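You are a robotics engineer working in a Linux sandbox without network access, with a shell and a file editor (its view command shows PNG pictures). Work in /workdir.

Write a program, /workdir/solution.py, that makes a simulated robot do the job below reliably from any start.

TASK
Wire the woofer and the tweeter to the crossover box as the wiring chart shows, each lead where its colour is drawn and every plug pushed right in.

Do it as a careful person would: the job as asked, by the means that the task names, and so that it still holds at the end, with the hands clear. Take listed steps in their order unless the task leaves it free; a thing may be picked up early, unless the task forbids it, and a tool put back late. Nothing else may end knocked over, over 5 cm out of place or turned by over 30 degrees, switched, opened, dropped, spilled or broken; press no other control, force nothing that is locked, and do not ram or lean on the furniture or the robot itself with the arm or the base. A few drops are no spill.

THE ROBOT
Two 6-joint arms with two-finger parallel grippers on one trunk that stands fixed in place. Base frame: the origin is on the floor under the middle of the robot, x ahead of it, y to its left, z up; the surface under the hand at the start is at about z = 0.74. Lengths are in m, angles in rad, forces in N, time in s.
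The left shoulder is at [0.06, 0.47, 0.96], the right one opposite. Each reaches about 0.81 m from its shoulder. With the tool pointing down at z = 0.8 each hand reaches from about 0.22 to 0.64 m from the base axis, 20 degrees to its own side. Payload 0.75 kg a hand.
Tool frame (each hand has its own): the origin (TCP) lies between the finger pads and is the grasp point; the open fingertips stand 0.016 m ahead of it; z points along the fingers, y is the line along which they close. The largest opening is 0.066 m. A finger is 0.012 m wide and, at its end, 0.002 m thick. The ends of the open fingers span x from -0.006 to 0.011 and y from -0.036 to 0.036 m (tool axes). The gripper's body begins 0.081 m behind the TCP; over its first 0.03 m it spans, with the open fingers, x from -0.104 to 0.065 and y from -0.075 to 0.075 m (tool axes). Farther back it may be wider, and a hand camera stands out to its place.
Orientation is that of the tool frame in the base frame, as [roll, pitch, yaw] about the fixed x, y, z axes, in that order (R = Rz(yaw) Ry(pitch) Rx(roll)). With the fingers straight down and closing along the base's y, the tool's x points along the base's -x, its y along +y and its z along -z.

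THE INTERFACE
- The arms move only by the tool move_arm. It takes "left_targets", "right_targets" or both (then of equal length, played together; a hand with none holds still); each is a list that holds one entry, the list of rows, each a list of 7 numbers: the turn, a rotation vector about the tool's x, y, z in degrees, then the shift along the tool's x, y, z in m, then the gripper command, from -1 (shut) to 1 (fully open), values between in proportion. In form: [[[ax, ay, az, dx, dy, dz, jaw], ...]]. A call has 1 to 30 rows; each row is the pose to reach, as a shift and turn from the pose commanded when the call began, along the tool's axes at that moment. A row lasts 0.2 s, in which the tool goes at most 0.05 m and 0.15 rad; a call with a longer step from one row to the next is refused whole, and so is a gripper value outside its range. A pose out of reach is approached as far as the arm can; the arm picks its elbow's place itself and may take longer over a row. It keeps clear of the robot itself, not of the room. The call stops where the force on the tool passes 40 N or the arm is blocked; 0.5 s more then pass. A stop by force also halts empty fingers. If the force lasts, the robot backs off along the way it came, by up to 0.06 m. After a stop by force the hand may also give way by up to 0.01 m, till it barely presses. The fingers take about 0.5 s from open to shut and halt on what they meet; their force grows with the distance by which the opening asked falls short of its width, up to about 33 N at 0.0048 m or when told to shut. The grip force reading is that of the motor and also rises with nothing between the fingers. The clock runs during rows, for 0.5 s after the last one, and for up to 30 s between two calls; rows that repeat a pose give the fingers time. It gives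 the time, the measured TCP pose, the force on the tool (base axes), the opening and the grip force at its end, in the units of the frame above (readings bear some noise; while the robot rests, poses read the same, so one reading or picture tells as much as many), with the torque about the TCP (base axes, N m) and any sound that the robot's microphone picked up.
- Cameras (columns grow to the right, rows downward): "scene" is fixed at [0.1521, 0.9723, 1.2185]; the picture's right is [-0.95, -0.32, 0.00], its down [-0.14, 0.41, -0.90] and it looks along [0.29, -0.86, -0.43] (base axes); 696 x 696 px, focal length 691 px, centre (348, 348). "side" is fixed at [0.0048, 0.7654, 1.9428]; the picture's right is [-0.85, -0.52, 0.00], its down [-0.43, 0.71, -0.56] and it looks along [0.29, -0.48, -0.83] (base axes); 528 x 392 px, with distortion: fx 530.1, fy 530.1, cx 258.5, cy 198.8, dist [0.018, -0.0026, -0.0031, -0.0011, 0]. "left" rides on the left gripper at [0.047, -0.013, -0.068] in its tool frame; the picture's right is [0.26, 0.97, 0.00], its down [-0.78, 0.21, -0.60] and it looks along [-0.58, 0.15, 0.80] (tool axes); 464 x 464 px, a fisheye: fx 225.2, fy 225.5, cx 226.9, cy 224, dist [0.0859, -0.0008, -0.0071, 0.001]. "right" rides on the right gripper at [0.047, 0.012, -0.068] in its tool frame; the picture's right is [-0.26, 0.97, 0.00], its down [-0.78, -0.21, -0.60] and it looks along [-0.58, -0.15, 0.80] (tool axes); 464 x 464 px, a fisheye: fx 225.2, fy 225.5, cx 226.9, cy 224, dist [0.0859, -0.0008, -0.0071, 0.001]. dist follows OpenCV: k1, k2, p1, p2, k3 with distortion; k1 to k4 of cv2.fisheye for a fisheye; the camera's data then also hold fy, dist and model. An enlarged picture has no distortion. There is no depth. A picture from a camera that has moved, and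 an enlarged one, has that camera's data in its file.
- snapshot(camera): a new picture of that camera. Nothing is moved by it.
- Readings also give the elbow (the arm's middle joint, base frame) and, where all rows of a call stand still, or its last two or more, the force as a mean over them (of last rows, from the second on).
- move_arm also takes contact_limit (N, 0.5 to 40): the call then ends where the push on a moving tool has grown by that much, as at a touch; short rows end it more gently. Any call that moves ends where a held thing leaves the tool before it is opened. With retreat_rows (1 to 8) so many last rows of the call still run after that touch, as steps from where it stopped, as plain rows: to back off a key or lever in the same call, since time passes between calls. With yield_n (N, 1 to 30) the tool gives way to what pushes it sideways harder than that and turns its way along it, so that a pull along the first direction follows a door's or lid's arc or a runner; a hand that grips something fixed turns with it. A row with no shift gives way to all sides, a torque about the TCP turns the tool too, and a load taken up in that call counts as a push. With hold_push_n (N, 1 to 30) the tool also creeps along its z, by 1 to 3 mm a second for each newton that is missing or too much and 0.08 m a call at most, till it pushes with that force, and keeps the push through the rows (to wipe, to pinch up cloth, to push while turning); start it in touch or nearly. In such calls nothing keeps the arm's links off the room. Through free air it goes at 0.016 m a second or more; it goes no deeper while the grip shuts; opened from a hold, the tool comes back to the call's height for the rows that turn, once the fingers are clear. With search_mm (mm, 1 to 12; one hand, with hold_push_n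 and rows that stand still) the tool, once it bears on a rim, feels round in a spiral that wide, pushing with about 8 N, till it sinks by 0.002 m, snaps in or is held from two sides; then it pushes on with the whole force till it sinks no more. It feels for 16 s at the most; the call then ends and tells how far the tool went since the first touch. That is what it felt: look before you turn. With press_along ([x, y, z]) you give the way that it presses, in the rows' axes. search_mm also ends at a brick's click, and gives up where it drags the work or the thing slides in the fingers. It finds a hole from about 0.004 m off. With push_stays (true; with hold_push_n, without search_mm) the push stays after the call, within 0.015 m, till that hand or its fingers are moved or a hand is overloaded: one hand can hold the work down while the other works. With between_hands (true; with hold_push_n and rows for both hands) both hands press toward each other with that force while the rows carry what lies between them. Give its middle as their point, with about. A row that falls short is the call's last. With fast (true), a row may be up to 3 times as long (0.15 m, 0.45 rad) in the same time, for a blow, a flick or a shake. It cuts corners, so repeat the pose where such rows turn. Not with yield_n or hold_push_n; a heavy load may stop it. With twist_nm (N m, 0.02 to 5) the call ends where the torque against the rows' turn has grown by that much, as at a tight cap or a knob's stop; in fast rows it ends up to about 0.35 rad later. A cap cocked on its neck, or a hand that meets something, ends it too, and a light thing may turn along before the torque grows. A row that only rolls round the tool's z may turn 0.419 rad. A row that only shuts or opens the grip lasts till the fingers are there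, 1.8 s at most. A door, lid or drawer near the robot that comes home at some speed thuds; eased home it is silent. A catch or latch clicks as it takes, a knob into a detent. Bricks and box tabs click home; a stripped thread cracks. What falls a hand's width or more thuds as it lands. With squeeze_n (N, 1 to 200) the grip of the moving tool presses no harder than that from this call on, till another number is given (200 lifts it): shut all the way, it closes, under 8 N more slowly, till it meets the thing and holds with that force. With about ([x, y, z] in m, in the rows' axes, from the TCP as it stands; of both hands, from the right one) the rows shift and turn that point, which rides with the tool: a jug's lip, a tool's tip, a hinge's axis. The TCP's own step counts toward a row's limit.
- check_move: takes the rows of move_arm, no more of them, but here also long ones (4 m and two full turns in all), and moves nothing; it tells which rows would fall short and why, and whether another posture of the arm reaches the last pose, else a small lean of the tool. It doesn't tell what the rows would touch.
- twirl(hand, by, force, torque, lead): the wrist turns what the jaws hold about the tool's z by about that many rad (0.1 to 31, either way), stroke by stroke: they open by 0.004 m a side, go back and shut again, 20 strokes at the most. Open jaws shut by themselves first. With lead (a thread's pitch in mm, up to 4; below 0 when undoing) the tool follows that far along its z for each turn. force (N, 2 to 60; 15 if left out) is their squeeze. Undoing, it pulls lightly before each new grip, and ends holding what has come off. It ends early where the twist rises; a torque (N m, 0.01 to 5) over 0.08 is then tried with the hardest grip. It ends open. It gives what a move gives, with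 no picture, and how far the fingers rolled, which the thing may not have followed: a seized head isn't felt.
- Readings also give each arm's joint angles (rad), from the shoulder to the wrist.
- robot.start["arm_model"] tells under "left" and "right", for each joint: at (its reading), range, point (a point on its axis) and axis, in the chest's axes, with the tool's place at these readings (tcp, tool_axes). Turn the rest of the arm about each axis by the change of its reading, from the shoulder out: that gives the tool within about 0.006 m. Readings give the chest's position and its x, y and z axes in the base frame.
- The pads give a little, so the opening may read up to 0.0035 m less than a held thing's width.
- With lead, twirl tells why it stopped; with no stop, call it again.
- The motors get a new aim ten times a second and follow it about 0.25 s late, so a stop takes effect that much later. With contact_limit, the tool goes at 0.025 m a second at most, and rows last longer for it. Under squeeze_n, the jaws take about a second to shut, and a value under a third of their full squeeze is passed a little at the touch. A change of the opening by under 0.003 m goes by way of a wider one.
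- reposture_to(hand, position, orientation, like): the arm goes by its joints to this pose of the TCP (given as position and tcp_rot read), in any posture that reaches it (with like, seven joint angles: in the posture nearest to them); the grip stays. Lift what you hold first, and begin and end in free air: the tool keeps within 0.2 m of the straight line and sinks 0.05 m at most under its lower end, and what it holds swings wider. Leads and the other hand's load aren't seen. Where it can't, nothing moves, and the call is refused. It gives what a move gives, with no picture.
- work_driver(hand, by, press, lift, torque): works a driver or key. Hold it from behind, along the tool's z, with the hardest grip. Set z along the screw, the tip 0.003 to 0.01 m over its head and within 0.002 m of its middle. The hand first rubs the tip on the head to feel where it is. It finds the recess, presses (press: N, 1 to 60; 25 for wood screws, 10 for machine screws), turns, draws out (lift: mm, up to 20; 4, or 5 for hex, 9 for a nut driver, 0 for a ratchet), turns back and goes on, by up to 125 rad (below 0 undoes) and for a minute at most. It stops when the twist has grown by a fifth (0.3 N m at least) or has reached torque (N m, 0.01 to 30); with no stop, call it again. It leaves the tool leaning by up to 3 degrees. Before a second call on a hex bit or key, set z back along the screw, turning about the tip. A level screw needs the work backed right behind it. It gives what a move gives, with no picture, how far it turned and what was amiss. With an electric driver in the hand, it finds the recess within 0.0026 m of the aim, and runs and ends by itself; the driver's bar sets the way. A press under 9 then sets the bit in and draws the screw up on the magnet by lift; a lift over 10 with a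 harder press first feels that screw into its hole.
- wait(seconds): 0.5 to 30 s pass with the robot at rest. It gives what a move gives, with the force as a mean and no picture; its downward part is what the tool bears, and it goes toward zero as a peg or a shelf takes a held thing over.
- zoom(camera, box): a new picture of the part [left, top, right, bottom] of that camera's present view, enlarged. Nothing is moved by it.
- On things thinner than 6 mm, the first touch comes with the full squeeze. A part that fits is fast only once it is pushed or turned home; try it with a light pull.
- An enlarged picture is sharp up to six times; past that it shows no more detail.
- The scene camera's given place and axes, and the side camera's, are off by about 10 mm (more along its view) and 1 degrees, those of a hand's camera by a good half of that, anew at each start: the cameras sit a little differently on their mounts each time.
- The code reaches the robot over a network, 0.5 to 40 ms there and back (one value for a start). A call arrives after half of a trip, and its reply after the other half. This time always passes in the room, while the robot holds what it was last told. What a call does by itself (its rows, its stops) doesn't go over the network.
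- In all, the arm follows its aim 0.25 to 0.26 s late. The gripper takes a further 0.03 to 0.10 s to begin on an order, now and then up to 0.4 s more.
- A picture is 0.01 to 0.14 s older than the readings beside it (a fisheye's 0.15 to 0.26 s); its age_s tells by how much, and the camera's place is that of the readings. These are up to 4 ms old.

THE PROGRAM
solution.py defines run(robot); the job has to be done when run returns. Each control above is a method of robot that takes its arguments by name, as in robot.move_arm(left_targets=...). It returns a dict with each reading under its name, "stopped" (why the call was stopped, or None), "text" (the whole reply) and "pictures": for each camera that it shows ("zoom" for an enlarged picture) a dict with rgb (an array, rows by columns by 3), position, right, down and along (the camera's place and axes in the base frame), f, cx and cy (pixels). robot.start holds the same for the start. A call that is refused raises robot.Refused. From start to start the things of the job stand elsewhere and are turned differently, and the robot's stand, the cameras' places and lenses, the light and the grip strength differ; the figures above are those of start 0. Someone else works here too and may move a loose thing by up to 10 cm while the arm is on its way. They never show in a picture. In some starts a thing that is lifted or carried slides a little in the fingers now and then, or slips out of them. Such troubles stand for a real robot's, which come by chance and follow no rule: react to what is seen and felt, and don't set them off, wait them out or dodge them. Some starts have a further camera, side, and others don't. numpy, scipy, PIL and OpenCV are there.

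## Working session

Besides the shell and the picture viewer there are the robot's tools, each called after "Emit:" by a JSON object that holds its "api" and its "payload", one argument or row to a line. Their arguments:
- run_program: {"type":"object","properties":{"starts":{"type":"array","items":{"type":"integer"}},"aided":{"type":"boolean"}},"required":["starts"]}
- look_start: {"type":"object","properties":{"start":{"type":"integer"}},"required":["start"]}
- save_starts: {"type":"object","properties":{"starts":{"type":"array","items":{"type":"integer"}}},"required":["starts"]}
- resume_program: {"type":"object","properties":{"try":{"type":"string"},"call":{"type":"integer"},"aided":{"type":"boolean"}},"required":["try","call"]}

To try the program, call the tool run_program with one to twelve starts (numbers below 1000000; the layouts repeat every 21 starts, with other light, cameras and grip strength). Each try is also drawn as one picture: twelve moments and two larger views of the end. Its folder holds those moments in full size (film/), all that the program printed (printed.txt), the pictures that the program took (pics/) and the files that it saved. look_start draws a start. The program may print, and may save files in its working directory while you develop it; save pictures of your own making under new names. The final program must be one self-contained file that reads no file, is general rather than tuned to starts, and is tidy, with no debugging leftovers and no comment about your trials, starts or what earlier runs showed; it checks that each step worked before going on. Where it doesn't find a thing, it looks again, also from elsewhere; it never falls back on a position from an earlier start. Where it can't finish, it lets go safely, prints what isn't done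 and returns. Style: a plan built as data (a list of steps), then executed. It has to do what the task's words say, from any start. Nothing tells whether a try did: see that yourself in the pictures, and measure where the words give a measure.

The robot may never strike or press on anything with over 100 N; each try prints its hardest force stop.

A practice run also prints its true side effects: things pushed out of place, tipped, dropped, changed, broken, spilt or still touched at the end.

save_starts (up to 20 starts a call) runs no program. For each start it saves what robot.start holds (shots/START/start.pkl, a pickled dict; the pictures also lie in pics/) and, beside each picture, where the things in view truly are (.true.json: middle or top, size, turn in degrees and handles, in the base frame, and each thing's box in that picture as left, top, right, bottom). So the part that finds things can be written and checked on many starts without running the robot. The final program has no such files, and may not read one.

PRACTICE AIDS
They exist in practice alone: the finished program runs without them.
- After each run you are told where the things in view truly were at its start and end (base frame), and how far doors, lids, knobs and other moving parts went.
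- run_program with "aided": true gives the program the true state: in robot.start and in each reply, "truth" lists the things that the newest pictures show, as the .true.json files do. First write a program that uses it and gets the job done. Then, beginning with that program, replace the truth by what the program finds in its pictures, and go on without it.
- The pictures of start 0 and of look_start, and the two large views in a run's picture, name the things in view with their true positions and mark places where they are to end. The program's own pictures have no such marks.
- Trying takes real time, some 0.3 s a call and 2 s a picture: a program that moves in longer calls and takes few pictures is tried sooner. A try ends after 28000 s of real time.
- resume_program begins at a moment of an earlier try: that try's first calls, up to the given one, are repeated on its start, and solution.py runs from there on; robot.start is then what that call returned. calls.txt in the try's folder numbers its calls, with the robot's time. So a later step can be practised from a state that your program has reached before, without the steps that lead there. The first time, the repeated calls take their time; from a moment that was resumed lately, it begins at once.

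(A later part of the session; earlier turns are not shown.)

```bash
cd /workdir/dev; sed -n 1,420p d_job.py
```

```text
# ---------------------------------------------------------------- the job

CLEAR = TABLE + 0.125
NAMES = [box + pole for box in ("woofer", "LOW", "HIGH", "tweeter") for pole in (" +", " -")]
HALF_FRONTS = (0.08, 0.066, 0.066, 0.08)
BOX_TOP = 0.05
RIGHT_IN = 1.1 * MM
LIKELY = 0.58
AIMS = MM * np.array([[0, 0.4], [0, 2.2], [0, -1.4], [2, 0.4], [-2, 0.4], [0, 4], [0, -3.2]])
PATIENCE = 3000


class Job:
    """What is known of the bench, and the things that the robot does there. Sockets count from 0 at the left."""

    def __init__(self, robot):
        self.robot = robot
        self.arms = [Arm(robot, "left"), Arm(robot, "right")]
        self.working = None
        self.hold = None
        self.pairs = []
        self.chart = None
        self.loose = {colour: [] for colour in COLOURS}  # (score, pose) of the plugs on the table, the surest first
        self.missed = []  # where a plug was thought to lie and did not
        self.gaps = {}  # for each socket with a plug in it, how much of the pin shows
        self.fumbles = Counter()
        self.grips_tried = Counter()

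    # ------------------------------------------------------------ the bench as known

    @property
    def time(self):
        return max(arm.reply["t"] for arm in self.arms)

    def socket(self, index):
        return self.pairs[index // 2] @ pose((0, SOCKET_SIDE * (1 - 2 * (index % 2)), 0))

    def plugged(self, index):
        """The pose of the plug that sticks in a socket."""
        return self.socket(index) @ pose((-self.gaps[index], 0, 0)) @ SEATED

    def plugged_solids(self):
        return [apply(self.plugged(index), solid * [1.05, 1.3, 1.3]) for index in self.gaps for solid in PLUG_SOLIDS[:2]]

    def is_home(self, index):
        return self.gaps.get(index, PIN) < RIGHT_IN

    def open_sockets(self, colour):
        return [index for index in range(8) if self.chart[index] == colour and index not in self.gaps]

    def ends(self, colour):
        """The poses of a lead's plugs, as far as they are known."""
        return ([self.plugged(index) for index in self.gaps if self.chart[index] == colour]
                + [plug for score, plug in self.loose[colour] if score >= LIKELY])

    def on_bench(self, points, margin=2 * MM):
        """Which points lie on the open table, at least so far before the boxes."""
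        free = (np.abs(points[:, 1]) < 0.65) & (points[:, 0] > 0.15)
        for pair in self.pairs:
            local = apply(inv(pair), points)
            free &= (local[:, 0] < -margin) | (np.abs(local[:, 1]) > 0.11 + margin)
        return free & (points[:, 0] < max(pair[0, 3] for pair in self.pairs) + 0.06)

    def room(self, points):
        """The least distance from these points to the boxes."""
        gaps = []
        for pair, half in zip(self.pairs, HALF_FRONTS):
            x, y, z = apply(inv(pair), points).T
            gaps.append(np.max([-x, np.abs(y) - half, z - BOX_TOP], 0).min())
        return min(gaps)

    # ------------------------------------------------------------ choosing holds and places

    def socket_holds(self, index):
        """For each arm and pitch, the easiest way to push a plug into a socket; the easier ones of these."""
        holds = []
        for arm in self.arms:
            for pitch in np.array([16, 21, 26, 31, 37]) * DEG:
                in_hand, choices = plug_in_hand(pitch), []
                for lean in np.array([0, 10, 20, 28]) * DEG * -arm.outward:
                    pushed = self.socket(index) @ pose((15 * MM, 0, 0), (lean, 0, 0)) @ SEATED @ inv(in_hand)
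                    strain = max(arm.strain(shifted(pushed, by)) for by in ((0, 0, 0), (-0.03, 0, 0.075)))
                    choices.append(Hold(strain + 1.2 * pitch ** 2 + 2 * lean ** 2, arm, index, in_hand, lean))
                holds.append(easiest(choices))
        return [hold for hold in holds if hold.cost < easiest(holds).cost + 0.9]

    def best_hold(self, plug, holds, skews=(-24, -12, 12, 24)):
        """Of these holds, the easiest when the plug has first to be taken from where it lies."""
        others = [other for colour in COLOURS for other in self.ends(colour) if 1e-6 < apart(other, plug) < 0.1]
        ways = [(0, AJAR, 0), (0, 17 * MM, 0.25)] + [(skew * DEG, AJAR, (skew / 45) ** 2) for skew in skews]
        choices = []
        for hold in holds:
            for skew, opening, cost in ways:
                choice = replace(hold, skew=skew, opening=opening)
                tool = choice.tool_at(plug)
                points = hand_points(tool, opening)
                choice.cost += cost + 2 * max(0, 1 - self.room(points) / (4 * MM)) ** 2
                choice.cost += 0.3 * np.clip(1 - room_by_plugs(points, others) / (3 * MM), 0, 2) ** 2
                if not choices or choice.cost < easiest(choices).cost:
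                    choice.cost += 0.7 * max(hold.arm.strain(drawn_up(tool, height)) for height in (0, 0.08)) ** 1.5
                    choices.append(choice)
        return easiest(choices)

    def moving_hold(self, plug, index):
        """A hold on the barrel, the sleeve, the pin or the cable by which to move a plug; each time another one."""
        holds = {}
        for back in np.array([2, 10, 20, -22, 34]) * MM:
            choices = [Hold(pitch ** 2, arm, index, plug_in_hand(pitch, back))
                       for arm in self.arms for pitch in np.array([3, 16, 26, 37]) * DEG]
            holds[back] = self.best_hold(plug, choices, skews=(-24, 24) * int(back == 2 * MM))
        back = min(holds, key=lambda back: holds[back].cost + 15 * abs(back) + 0.7 * self.grips_tried[index, back])
        self.grips_tried[index, back] += 1
        return holds[back]

    def free_spot(self, hold):
        """A place before the boxes to lay the plug in the hand, clear of the other leads and handy for its socket."""
        colour, here = self.chart[hold.index], (hold.arm.tool @ hold.plug)[:3, 3]
        lines = [lead_line(*self.ends(other)) for other in COLOURS if other != colour and len(self.ends(other)) == 2]
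        side = 1 if hold.index == self.chart.index(colour) else -1

        def awkwardness(spot):
            cost = 2 * np.linalg.norm(spot[:2, 3] - here[:2]) + 2 * apart(spot, self.socket(hold.index))
            cost += sum(0.6 * np.exp(-(np.linalg.norm(line - spot[:2, 3], axis=1).min() / 0.025) ** 2) for line in lines)
            for twin in self.ends(colour):
                cost += 30 * (max(0, apart(spot, twin) - 0.25) + max(0, 0.04 - side * (spot[1, 3] - twin[1, 3])))
            return cost + hold.arm.strain(shifted(spot @ inv(hold.taken), (0, 0, 0.06)))

        places = grid(self.socket(hold.index)[0, 3] + np.arange(-8, 0) * 0.022, here[1] + span(0.18, 0.03), [TABLE + HALF_WIDTH])
        places = places[self.on_bench(places, 0.065) & ~self.on_bench(places, 0.125)]
        spots = sorted((level(place, yaw) for place in places for yaw in span(20 * DEG, 20 * DEG)), key=awkwardness)[:40]
        if not spots:
            return lying(hold.arm.tool @ hold.taken)
        holds = self.socket_holds(hold.index)
        return min(spots, key=lambda spot: awkwardness(spot) + self.best_hold(spot, holds, skews=()).cost)

    # ------------------------------------------------------------ getting about

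    def park(self, arm):
        arm.travel(hand_pose((0.32, 0.44 * arm.outward, 0.97), pitch=10 * DEG), CLEAR + 0.03, FULL_OPENING)

    def use(self, arm):
        """Makes room for this arm."""
        if self.working not in (None, arm):
            self.park(self.working)
        self.working = arm
        return arm

    def clear_hands(self):
        if self.working:
            self.park(self.working)
        self.working = None

    def let_go(self):
        """After a trouble: leaves the plug in its socket or lays it down, and lifts the open hand."""
        arm, hold = self.working, self.hold
        if arm is None:
            return
        try:
            if hold:
                arm.grip(0)
                if arm.opening > 2 * MM and not (hold.index in self.gaps and self.tip()[0] > 7 * MM):
                    self.gaps.pop(hold.index, None)
                    self.lay_down()
        finally:
            self.hold = None
            arm.grip(max(AJAR, arm.opening))
            arm.go(shifted(arm.tool, (-0.008, 0, max(0.01, CLEAR - arm.tool[2, 3]))), pace=0.02)

    # ------------------------------------------------------------ looking round

    def calibrate_cameras(self):
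        for arm in self.arms:
            self.park(arm)
            for turn in (25, -50, 0):
                picture = self.robot.snapshot(camera=arm.side)["pictures"][arm.side]
                mount = calibrate_mount(picture, arm.mount, arm.opening)
                if mount is not None:
                    arm.mount = mount
                    break
                arm.go(arm.tool @ pose(turn=(0, 0, turn * DEG)))
            else:
                raise Trouble(f"the {arm.side} camera does not show its fingers")

    def find_boxes(self):
        sightings = []
        for x, places in ((0.36, (0.29, 0.07)), (0.33, (0.4, 0.17))):
            for arm in self.arms:
                for y in np.multiply(places, arm.outward):
                    self.use(arm).travel(hand_pose((x, y, 0.88), pitch=42 * DEG), CLEAR, FULL_OPENING)
                    for side in (0.075, -0.075):
                        view = arm.look(np.array([0.52, y + side, TABLE + SOCKET_HEIGHT]), 0.26)
                        sightings += [Sighting(arm, fit) for fit in find_pairs(view)]
            if len(group_sightings(sightings)) == 4:
                break
        else:
            raise Trouble("the four pairs of sockets are not all in sight")
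        self.pairs = calibrate(self.arms, sightings)
        for arm in self.arms[::-1]:
            for pair in self.pairs[::-arm.outward]:
                spot = pair @ hand_pose((-0.085, 0, 0.05), pitch=22 * DEG)
                if arm.strain(spot) < 1:
                    self.use(arm).travel(spot, CLEAR)
                    sightings += [Sighting(arm, fit) for fit in find_pairs(arm.look(pair[:3, 3] - (0, 0, 0.01), 0.14))]
        self.pairs = calibrate(self.arms, sightings)
        note("pairs", pairs=self.pairs, n=len(sightings), offsets=[a.offsets for a in self.arms])  #DEV
        if len(self.pairs) != 4 or abs(apart(*self.pairs[1:3]) - 0.128) > 0.012:
            raise Trouble("the sockets seen are not those of a crossover between two speakers")

    def read_wiring(self):
        crossover = upright((self.pairs[1] + self.pairs[2]) / 2)
        for arm in sorted(self.arms, key=lambda arm: -arm.outward * crossover[1, 3]):
            for back, yaw in ((0.14, 0), (0.2, 8), (0.2, -8)):
                spot = crossover @ hand_pose((-back, -0.02 * arm.outward, 0.14), (yaw - 5 * arm.outward) * DEG, 35 * DEG)
                self.use(arm).travel(spot, CLEAR, FULL_OPENING)
                self.chart = read_chart(arm.look(apply(crossover, (0.25, 0, 0.13)), 0.48), crossover)
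                if self.chart:
                    return
        raise Trouble("the wiring chart could not be read")

    def doubt(self, colour, plug):
        """What speaks against a plug there: it was missed there before, or is far from the boxes or from its lead."""
        aside = not self.pairs[3][1, 3] - 0.15 < plug[1, 3] < self.pairs[0][1, 3] + 0.15
        too_far = any(apart(plug, self.plugged(index)) > CABLE_LENGTH + 0.06 for index in self.gaps if self.chart[index] == colour)
        return 0.1 * sum(apart(plug, spot) < 0.02 for spot in self.missed) + 0.2 * aside + too_far

    def note_plugs(self, view, colours):
        """Adds what a view shows to the loose plugs."""
        view.hidden += hull_mask(view, self.plugged_solids(), 1)
        found = find_plugs(view, colours, self.on_bench)
        note("plugs", found=[(c, s, f.pose, f.share) for c, s, f in found], fits=[(f.pose, f.points, f.good, f.seen) for _, _, f in found])  #DEV
        for colour in colours:
            fresh = [(score - self.doubt(colour, fit.pose), lying(fit.pose)) for seen, score, fit in found if seen == colour]
            kept = []
            for score, plug in sorted(fresh + self.loose[colour], key=lambda entry: -entry[0]):
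                if score > 0.45 and all(np.linalg.norm(apply(inv(other), plug[:3, 3]) / (3, 1, 1)) > 0.011 for _, other in kept):
                    kept.append((score, plug))
            self.loose[colour] = kept[:len(self.open_sockets(colour))]

    def find_leads(self, colours=tuple(COLOURS), near=0.5):
        """Looks the table over, beginning near that y, till the loose plugs of these colours are found."""

        def lacking(sure):
            return [c for c in colours if sum(score > sure for score, _ in self.loose[c]) < len(self.open_sockets(c))]

        self.loose.update({colour: [] for colour in colours})
        for x, pitch, places in ((0.31, 12, (0.06, 0.24, 0.42)), (0.38, 20, (0.0, 0.15, 0.33)), (0.27, 2, (0.13, 0.33, 0.53))):
            for y in sorted(set(places) | set(np.negative(places)), key=lambda y: abs(y - near)):
                arm = self.use(self.arms[int(y < 0)])
                arm.travel(hand_pose((x, y, 0.92), pitch=pitch * DEG), CLEAR, FULL_OPENING)
                self.note_plugs(arm.look(), lacking(0.8))
                if not lacking(0.65):
                    break
            note("loose", loose=self.loose)  #DEV
            if not lacking(LIKELY):
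                return
        if lacking(0):
            raise Trouble(f"not all {' and '.join(lacking(0))} plugs are in sight")

    def plug_for(self, index):
        """Where the plug for a socket lies: of a lead's two, the left one goes to the left socket."""
        colour = self.chart[index]
        if len(self.loose[colour]) < len(self.open_sockets(colour)):
            self.find_leads([colour], self.socket(index)[1, 3])
        return sorted((plug for _, plug in self.loose[colour]), key=lambda T: -T[1, 3])[self.open_sockets(colour).index(index)]

    def sight_pair(self, arm, index):
        """Finds the pair with this socket again, from higher up if need be, and goes with it if it has moved."""
        for reach, size in ((8 * MM, 0.125), (45 * MM, 0.22), (0.11, 0.36), (8 * MM, 0.14)):
            pair = self.pairs[index // 2]
            view = arm.look(apply(pair, (-0.008, 0, -0.008)), size)
            fingers = view.hidden
            in_hand = [apply(arm.tool @ self.hold.plug, solid) for solid in PLUG_SOLIDS] if self.hold else []
            view.hidden = fingers + hull_mask(view, self.plugged_solids() + in_hand, 2)
            steps = span(reach, 1.5 * MM if reach < 0.02 else 2.5 * MM)
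            moves = grid(steps, steps, span(2 * MM * (reach < 0.02), 2 * MM), span(8 * DEG * (reach > 0.02), 4 * DEG))
            poses = [pair @ level(move[:3], move[3]) for move in moves]
            scores = np.concatenate([pair_scores(view, part) for part in np.array_split(poses, len(poses) // 2000 + 1)])
            fit = fit_pair(view, poses[np.argmax(scores)], [5 * MM, 5 * MM, 2 * MM, 0.5 * DEG, 0.5 * DEG, 2 * DEG])
            note("fit", what="pair", fits=[(fit.pose, fit.points, fit.good, fit.seen)], change=np.r_[(inv(pair) @ fit.pose)[:3, 3], turn_of(inv(pair) @ fit.pose)], share=fit.share, cov=fit.covariance, score=scores.max(), pose=fit.pose, index=index)  #DEV
            view.hidden = fingers
            if fit.share < 0.6 or fit.good.sum() < (45 if fit.share < 0.85 or reach > 0.02 else 22):
                arm.go(shifted(arm.tool, (0, 0, 0.02)))
                continue
            moved = upright(fit.pose) @ inv(upright(pair))
            if index // 2 in (1, 2):
                self.pairs[3 - index // 2] = moved @ self.pairs[3 - index // 2]
            self.pairs[index // 2] = fit.pose
            if apart(pair, fit.pose) < 0.02:
                return view
            arm.travel(moved @ arm.tool, CLEAR)
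        raise Trouble(f"the socket {NAMES[index]} is not in sight")

    def measure_gap(self, view, index):
        """Notes how much of the pin still shows at a socket, or that no plug is in it."""
        view.hidden += hull_mask(view, [apply(self.socket(index), ring(0, 12.5))])
        fit = track_plug(view, self.chart[index], self.socket(index) @ SEATED, grid(np.arange(-14, 2) * MM, [0], [0]),
                         [(0, 0, 0)], [10 * MM, 0.4 * MM, 0.4 * MM, 10 * DEG, 1.5 * DEG, 1.5 * DEG], pin=False)
        note("fit", what="gap", fits=[(fit.pose, fit.points, fit.good, fit.seen)], change=fit.change, share=fit.share, index=index)  #DEV
        if fit.share > 0.55:
            self.gaps[index] = max(0, -fit.change[0])
        elif fit.share < 0.3:
            self.gaps.pop(index, None)

    def inspect(self, *indices):
        """Looks at sockets of one pair from above."""
        hold = easiest(self.socket_holds(indices[0]))
        spot = self.socket(indices[0]) @ pose(turn=(hold.lean, 0, 0)) @ SEATED @ inv(hold.plug)
        aside = np.mean([self.socket(index)[:3, 3] for index in indices], 0) - self.socket(indices[0])[:3, 3]
        self.use(hold.arm).travel(shifted(spot, aside + (-0.006, 0, 0.07)), CLEAR, FULL_OPENING)
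        view = self.sight_pair(hold.arm, indices[0])
        for index in indices:
            self.measure_gap(view, index)

    # ------------------------------------------------------------ taking a plug

    def come_over(self, index):
        """Brings a hand over the plug for a socket, and gives the plug's pose as seen from there."""
        colour, holds = self.chart[index], self.socket_holds(index)
        for _ in range(4):
            plug = self.plug_for(index)
            taker, facing = self.best_hold(plug, holds).arm, level(plug[:3, 3], np.clip(yaw_of(plug), -0.7, 0.7))
            spots = [(arm, facing @ hand_pose((-0.08 * pitch, 0, 0.115), pitch=pitch), pitch)
                     for arm in self.arms for pitch in np.array([16, 26, 37]) * DEG]
            arm, spot, _ = min(spots, key=lambda s: s[0].strain(s[1]) + 0.7 * (s[0] is not taker) + s[2] ** 2)
            self.use(arm).travel(spot, CLEAR, FULL_OPENING)
            self.loose = {c: [(min(score, LIKELY), T) for score, T in found if apart(T, plug) > 0.05]
                          for c, found in self.loose.items()}
            self.note_plugs(arm.look(plug[:3, 3], 0.26), [c for c in COLOURS if self.open_sockets(c)])
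            if all(apart(T, plug) > 0.03 for _, T in self.loose[colour]):
                self.missed.append(plug)
            elif len(self.loose[colour]) == len(self.open_sockets(colour)) and apart(self.plug_for(index), plug) < 0.03:
                return self.plug_for(index)
        raise Trouble(f"the {colour} plug could not be made out")

    def follow_plug(self, arm, colour, plug, reach):
        """The pose of a plug on the table, from close by. It may lie tilted, or have been turned by the fingers."""
        view = arm.look(plug[:3, 3], 0.075 + 2 * reach)
        fit = track_plug(view, colour, plug, grid(span(reach, MM), span(reach, MM), [0]),
                         grid([0], [0], span(9 * DEG, 3 * DEG)), [reach, reach, 1.2 * MM, 3 * DEG, 1.5 * DEG, 6 * DEG])
        if fit.share < 0.75:
            wide = track_plug(view, colour, lying(plug), grid(span(12 * MM, 1.5 * MM), span(12 * MM, 1.5 * MM), [0, 4 * MM]),
                              grid([0], span(14 * DEG, 7 * DEG), span(30 * DEG, 5 * DEG)),
                              [12 * MM, 12 * MM, 3 * MM, 3 * DEG, 10 * DEG, 20 * DEG])
            fit = wide if wide.share > fit.share + 0.08 else fit
        note("fit", what="follow", fits=[(fit.pose, fit.points, fit.good, fit.seen)], share=fit.share, change=fit.change, pose=fit.pose, colour=colour)  #DEV
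        if fit.share < 0.5:
            raise Trouble(f"the {colour} plug is not where it lay")
        return fit.pose

    def grasp(self, plug, hold):
        """Takes a plug off the table. The fingers come down shut, so that no other lead gets between them."""
        arm, colour = self.use(hold.arm), self.chart[hold.index]
        note("hold", index=hold.index, cost=hold.cost, side=hold.arm.side, plug=hold.plug, lean=hold.lean, skew=hold.skew, opening=hold.opening, at=plug)  #DEV
        if hold.cost > 4:
            raise Trouble(f"no hand can take the {colour} plug as it lies")
        arm.travel(drawn_up(hold.tool_at(plug), 0.07), CLEAR, 2 * MM)
        arm.go(drawn_up(hold.tool_at(plug), 0.019), pace=0.015, rest=1)
        arm.grip(hold.opening)
        seen = self.follow_plug(arm, colour, plug, 8 * MM)
        arm.go(drawn_up(hold.tool_at(lying(seen)), 0.014), rest=2 * (hold.opening < AJAR))
        for _ in range(3):
            tool = hold.tool_at(lying(seen))
            if abs(yaw_of(inv(plug) @ seen)) > 12 * DEG and self.room(hand_points(tool, hold.opening)) < 0:
                raise Trouble(f"the {colour} plug has been turned")
            arm.go(tool, pace=0.007)
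            seen = self.follow_plug(arm, colour, seen, 4 * MM)
            miss = (inv(lying(seen)) @ arm.tool @ hold.taken)[:3, 3]
            if np.all(np.abs(miss) < MM * np.array([2.5, 2.5, 1.8])):
                break
        self.hold, hold.plug = hold, squared_up(inv(arm.tool) @ seen)
        arm.grip(0)
        if arm.opening < 2 * MM:
            raise Trouble(f"the fingers have missed the {colour} plug")
        self.loose[colour] = [entry for entry in self.loose[colour] if entry[1] is not plug]
        back = np.clip(plug[0, 3] - self.socket(hold.index)[0, 3] + 0.2, 0, 0.035)
        arm.go(*(shifted(arm.tool, (-share * back, 0, up)) for share, up in ((0.15, 0.004), (0.8, 0.008), (1, 0.045))), pace=0.012)

    def lay_down(self):
        """Lays the plug in the hand at a free place."""
        hold, arm, colour = self.hold, self.hold.arm, self.chart[self.hold.index]
        if self.tip()[0] > -0.03:
            arm.go(arm.tool @ pose(-0.035 * hold.plug[:3, 0]), pace=0.012, rest=0)
        spot = self.free_spot(hold)
        note("lay", spot=spot, at=arm.tool @ hold.plug)  #DEV
        arm.travel(shifted(spot @ inv(hold.taken), (0, 0, 0.03)), TABLE + 0.085)
        arm.go(shifted(spot @ inv(hold.taken), (0, 0, 2 * MM)), pace=0.008, rest=0)
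        self.hold = None
        self.loose[colour] = (self.loose[colour] + [(LIKELY, spot)])[:len(self.open_sockets(colour))]
        arm.grip(AJAR)
        arm.go(drawn_up(arm.tool, 0.05), pace=0.015, rest=0)

    def check_hold(self):
        """Sees that the plug is in the hand, and how it sits there."""
        arm, colour = self.hold.arm, self.chart[self.hold.index]
        if not 9 * MM < arm.opening < 14.5 * MM:
            raise Trouble(f"the fingers are {arm.opening / MM:.0f} mm apart, which is not the width of a plug")
        guess = arm.tool @ squared_up(self.hold.plug)
        view = arm.look(apply(guess, (3 * MM, 0, 0)), 0.07)
        fit = fit_plug(view, colour, guess, [1.5 * MM, 0.3 * MM, 0.7 * MM, 2 * DEG, 1.5 * DEG, 0.7 * DEG])
        if fit.share < 0.75 or abs(fit.change[4]) > 2.5 * DEG:
            fit = track_plug(view, colour, guess, grid(span(8 * MM, MM), [0], span(3 * MM, MM)),
                             grid([0], span(25 * DEG, 5 * DEG), [0]), [4 * MM, 0.3 * MM, 1.5 * MM, 2 * DEG, 8 * DEG, 0.7 * DEG])
        note("fit", what="hold", fits=[(fit.pose, fit.points, fit.good, fit.seen)], held=inv(arm.tool) @ fit.pose, share=fit.share, cov=fit.covariance, change=fit.change, pose=fit.pose, colour=colour)  #DEV
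        if fit.share < 0.5:
            raise Trouble(f"the {colour} plug does not show between the fingers as it should")
        self.hold.plug = inv(arm.tool) @ fit.pose

    def take(self, index):
        """Takes the plug for a socket. One that lies badly, or has just been fumbled, is first moved to a better place."""
        plug, holds = self.come_over(index), self.socket_holds(index)
        self.fumbles[index] += 1
        for moves in range(2):
            fumbled = moves == 0 and self.fumbles[index] % 2 == 0
            if fumbled or self.best_hold(plug, holds).cost > easiest(holds).cost + 1.5 + moves:
                self.grasp(plug, self.moving_hold(plug, index))
                self.lay_down()
                plug = self.come_over(index)
        self.grasp(plug, self.best_hold(plug, holds))
```

```bash
cd /workdir/dev; sed -n '421,$p' d_job.py; cat z_dev.py
```

```text
        self.check_hold()
        self.fumbles[index] = 0

    # ------------------------------------------------------------ plugging in

    def tool_for(self, *tip):
        """The tool's pose that has the pin along the socket's axis, with its tip there in the socket's frame."""
        return self.socket(self.hold.index) @ pose(tip - TIP, (self.hold.lean, 0, 0)) @ inv(self.hold.plug)

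    def tip(self):
        return apply(inv(self.socket(self.hold.index)) @ self.hold.arm.tool @ self.hold.plug, TIP)

    def run_up(self, depths, aim):
        """Steps along the axis through free air; gives the force that the joints' friction shows meanwhile."""
        arm, forces = self.hold.arm, []
        for depth in depths:
            arm.go(self.tool_for(depth, *aim), pace=0.006, gain=0.7)
            note("step", what="run", tip=self.tip(), force=arm.force)  #DEV
            forces.append(arm.force)
        return np.mean(forces[-3:], 0)

    def push(self, aim, drag):
        """Pushes the plug in step by step till it has snapped home, giving way sideways once the pin is in.

        Gives how much of the pin is thought to show then, or None if the pin has met the socket's rim.
        """
        arm, sag, axes = self.hold.arm, self.hold.arm.sag, self.socket(self.hold.index)[:3, :3]
        tip, load, owed, since_snap = self.tip(), np.zeros(3), 0, 0
        try:
            for _ in range(30):
                across = aim if tip[0] < 4 * MM else tip[1:] + np.clip(load[1:] * (0.4, 0.15), -1.2, 1.2) * MM
                arm.go(self.tool_for(tip[0] + 2.5 * MM, *across), pace=0.006, gain=0.8, free=False)
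                gained, tip = self.tip()[0] - tip[0], self.tip()
                load = axes.T @ (arm.force - drag)
                owed += 2.5 * MM - gained
                since_snap += since_snap > 0 or "snap" in (arm.reply.get("heard") or "")
                note("step", what="push", tip=tip, force=load, owed=owed)  #DEV
                if since_snap > 3 or (since_snap > 1 and load[0] < -12):
                    break
                if since_snap == 0 and tip[0] < 7 * MM and owed > 5.5 * MM:
                    return None
                if load[0] < -26 or (since_snap == 0 and tip[0] > PIN + 7 * MM):
                    break
            return 0 if since_snap else max(2 * MM, PIN - tip[0])
        finally:
            arm.relax(sag)

    def put_in(self):
        arm, index = self.hold.arm, self.hold.index
        arm.travel(self.tool_for(-0.035, 0, 0.075), CLEAR, rest=0)
        for aim in AIMS:
            arm.go(self.tool_for(-0.022, 0, 0.075), self.tool_for(0.002, 0, 0.075))
            self.sight_pair(arm, index)
            arm.go(self.tool_for(-0.024, 0, 0.065), self.tool_for(-0.03, *aim), self.tool_for(-0.02, *aim), pace=0.02)
            self.check_hold()
            seated = self.tool_for(PIN, 0, 0)
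            if self.room(hand_points(seated, 12 * MM)) < 1.5 * MM or arm.strain(seated) > self.hold.cost + 1:
                raise Trouble(f"the {self.chart[index]} plug has slid too far in the fingers")
            drag = self.run_up(MM * np.array([-14, -9, -5, -2]), aim)
            self.gaps[index] = PIN / 2
            gap = self.push(aim, drag)
            if gap is not None:
                return self.leave(gap)
            arm.go(self.tool_for(-0.02, *self.tip()[1:]), pace=0.008, rest=0)
            del self.gaps[index]
        raise Trouble(f"the {self.chart[index]} plug does not find the socket {NAMES[index]}")

    def leave(self, gap):
        """Lets go of a plug in its socket, and looks how far it is in."""
        arm, index = self.hold.arm, self.hold.index
        self.hold, self.gaps[index] = None, gap
        arm.grip(AJAR)
        arm.go(shifted(arm.tool, (-0.004, 0, 0.025)), pace=0.015, rest=0)
        arm.go(shifted(arm.tool, (-0.002, 0, 0.035)), opening=FULL_OPENING, rest=3)
        self.measure_gap(self.sight_pair(arm, index), index)

    def press_home(self, index):
        """Takes hold of a plug that sticks in its socket, and pushes it right in."""
        hold, depth = easiest(self.socket_holds(index)), PIN - self.gaps[index]
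        arm, self.hold = self.use(hold.arm), hold
        arm.travel(self.tool_for(depth - 0.012, 0, 0.03), CLEAR - 0.02, AJAR, rest=1)
        arm.go(self.tool_for(depth - 0.012, 0, 0), pace=0.01, rest=0)
        drag = self.run_up(depth + MM * np.array([-7, -3, 0]), (0, 0))
        hold.plug = hold.plug @ pose((depth - self.tip()[0], 0, 0))
        arm.grip(0)
        gap = self.push((0, 0), drag)
        self.leave(self.gaps[index] if gap is None else gap)

    # ------------------------------------------------------------ the steps

    def connect(self, index):
        """Sees to it that the plug which the chart shows at a socket is right in."""
        if index in self.gaps and not self.is_home(index):
            self.inspect(index)
        if index not in self.gaps:
            self.take(index)
            self.put_in()
        for _ in range(2):
            if index in self.gaps and not self.is_home(index):
                self.press_home(index)
        if not self.is_home(index):
            raise Trouble(f"the {self.chart[index]} plug is not right in the socket {NAMES[index]}")

    def wiring_steps(self):
        lies = [self.plug_for(index) for index in range(8)]
        goals = [self.socket(index) @ SEATED for index in range(8)]
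        return [Step(f"the {self.chart[index]} plug in {NAMES[index]}", self.connect, (index,))
                for index in wiring_order(self.chart, lies, goals)]


# ---------------------------------------------------------------- the plan

Step = namedtuple("Step", "name action arguments", defaults=[()])


def execute(job, plan, tries):
    """Runs the steps, each up to so many times; gives those that did not work."""
    failed = []
    for step in plan:
        for _ in range(tries if job.time < PATIENCE else 1):
            try:
                note("step", what="begin", name=step.name)  #DEV
                step.action(*step.arguments)
                break
            except (Trouble, job.robot.Refused) as trouble:
                print(f"{step.name}: {trouble}")
                note("trouble", text=f"{step.name}: {trouble}")  #DEV
                try:
                    job.let_go()
                except (Trouble, job.robot.Refused) as trouble:
                    print(f"letting go: {trouble}")
                    note("trouble", text=f"letting go: {trouble}")  #DEV
        else:
            failed.append(step)
    return failed


def run(robot):
    job = Job(robot)
    survey = [Step("the hand cameras", job.calibrate_cameras), Step("the boxes", job.find_boxes),
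              Step("the chart", job.read_wiring), Step("the leads", job.find_leads)]
    if not any(execute(job, [step], 3) for step in survey):
        wiring = job.wiring_steps()
        checks = [Step(f"a look at {NAMES[index][:-2]}", job.inspect, (index, index + 1)) for index in (6, 4, 2, 0)]
        for _ in range(3):
            execute(job, wiring, 4)
            execute(job, checks, 2)
            if all(map(job.is_home, range(8))) or job.time > PATIENCE:
                break
    execute(job, [Step("the hands clear", job.clear_hands)], 2)
    undone = [NAMES[index] for index in range(8) if not job.is_home(index)]
    print("Not done: the plugs for " + ", ".join(undone) if undone else "All eight plugs are right in.")

#DEV-BEGIN
import pickle, traceback, copy
np.set_printoptions(linewidth=200, suppress=True, precision=1)
LOG = []
LAST = {}


def note(kind, **what):
    if "reply" in what:
        what["truth"] = what["reply"].get("truth")
        what["reply"] = {k: v for k, v in what["reply"].items() if k not in ("pictures", "truth", "arm_model")}
    if "view" in what:
        what.pop("view")
        what.update(pic=LAST["pic"], truth=LAST["truth"])
    LOG.append(dict(kind=kind, call=LAST.get("n", 0), **copy.deepcopy(what)))


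class Spy:
    def __init__(self, robot):
        self.r, self.start, self.Refused = robot, robot.start, robot.Refused

    def __getattr__(self, name):
        def call(**kw):
            reply = getattr(self.r, name)(**kw)
            LAST["n"] = LAST.get("n", 0) + 1
            if reply.get("pictures"):
                pic = dict(list(reply["pictures"].values())[0])
                pic["rgb"] = cv2.imencode(".png", pic["rgb"])[1]
                LAST.update(pic=pic, truth=reply.get("truth"))
            return reply
        return call


_run = run


def run(robot):
    note("start", start={k: v for k, v in robot.start.items() if k != "pictures"}, lens={s: {k: v for k, v in robot.start["pictures"][s].items() if k != "rgb"} for s in ("left", "right")})
    try:
        _run(Spy(robot))
    except Exception:
        print(traceback.format_exc())
    try:
        for cam in ("scene",):
            p = robot.snapshot(camera=cam)
            note("end", truth=p.get("truth"))
    except Exception:
        pass
    pickle.dump(LOG, open("log.pkl", "wb"))
#DEV-END
```

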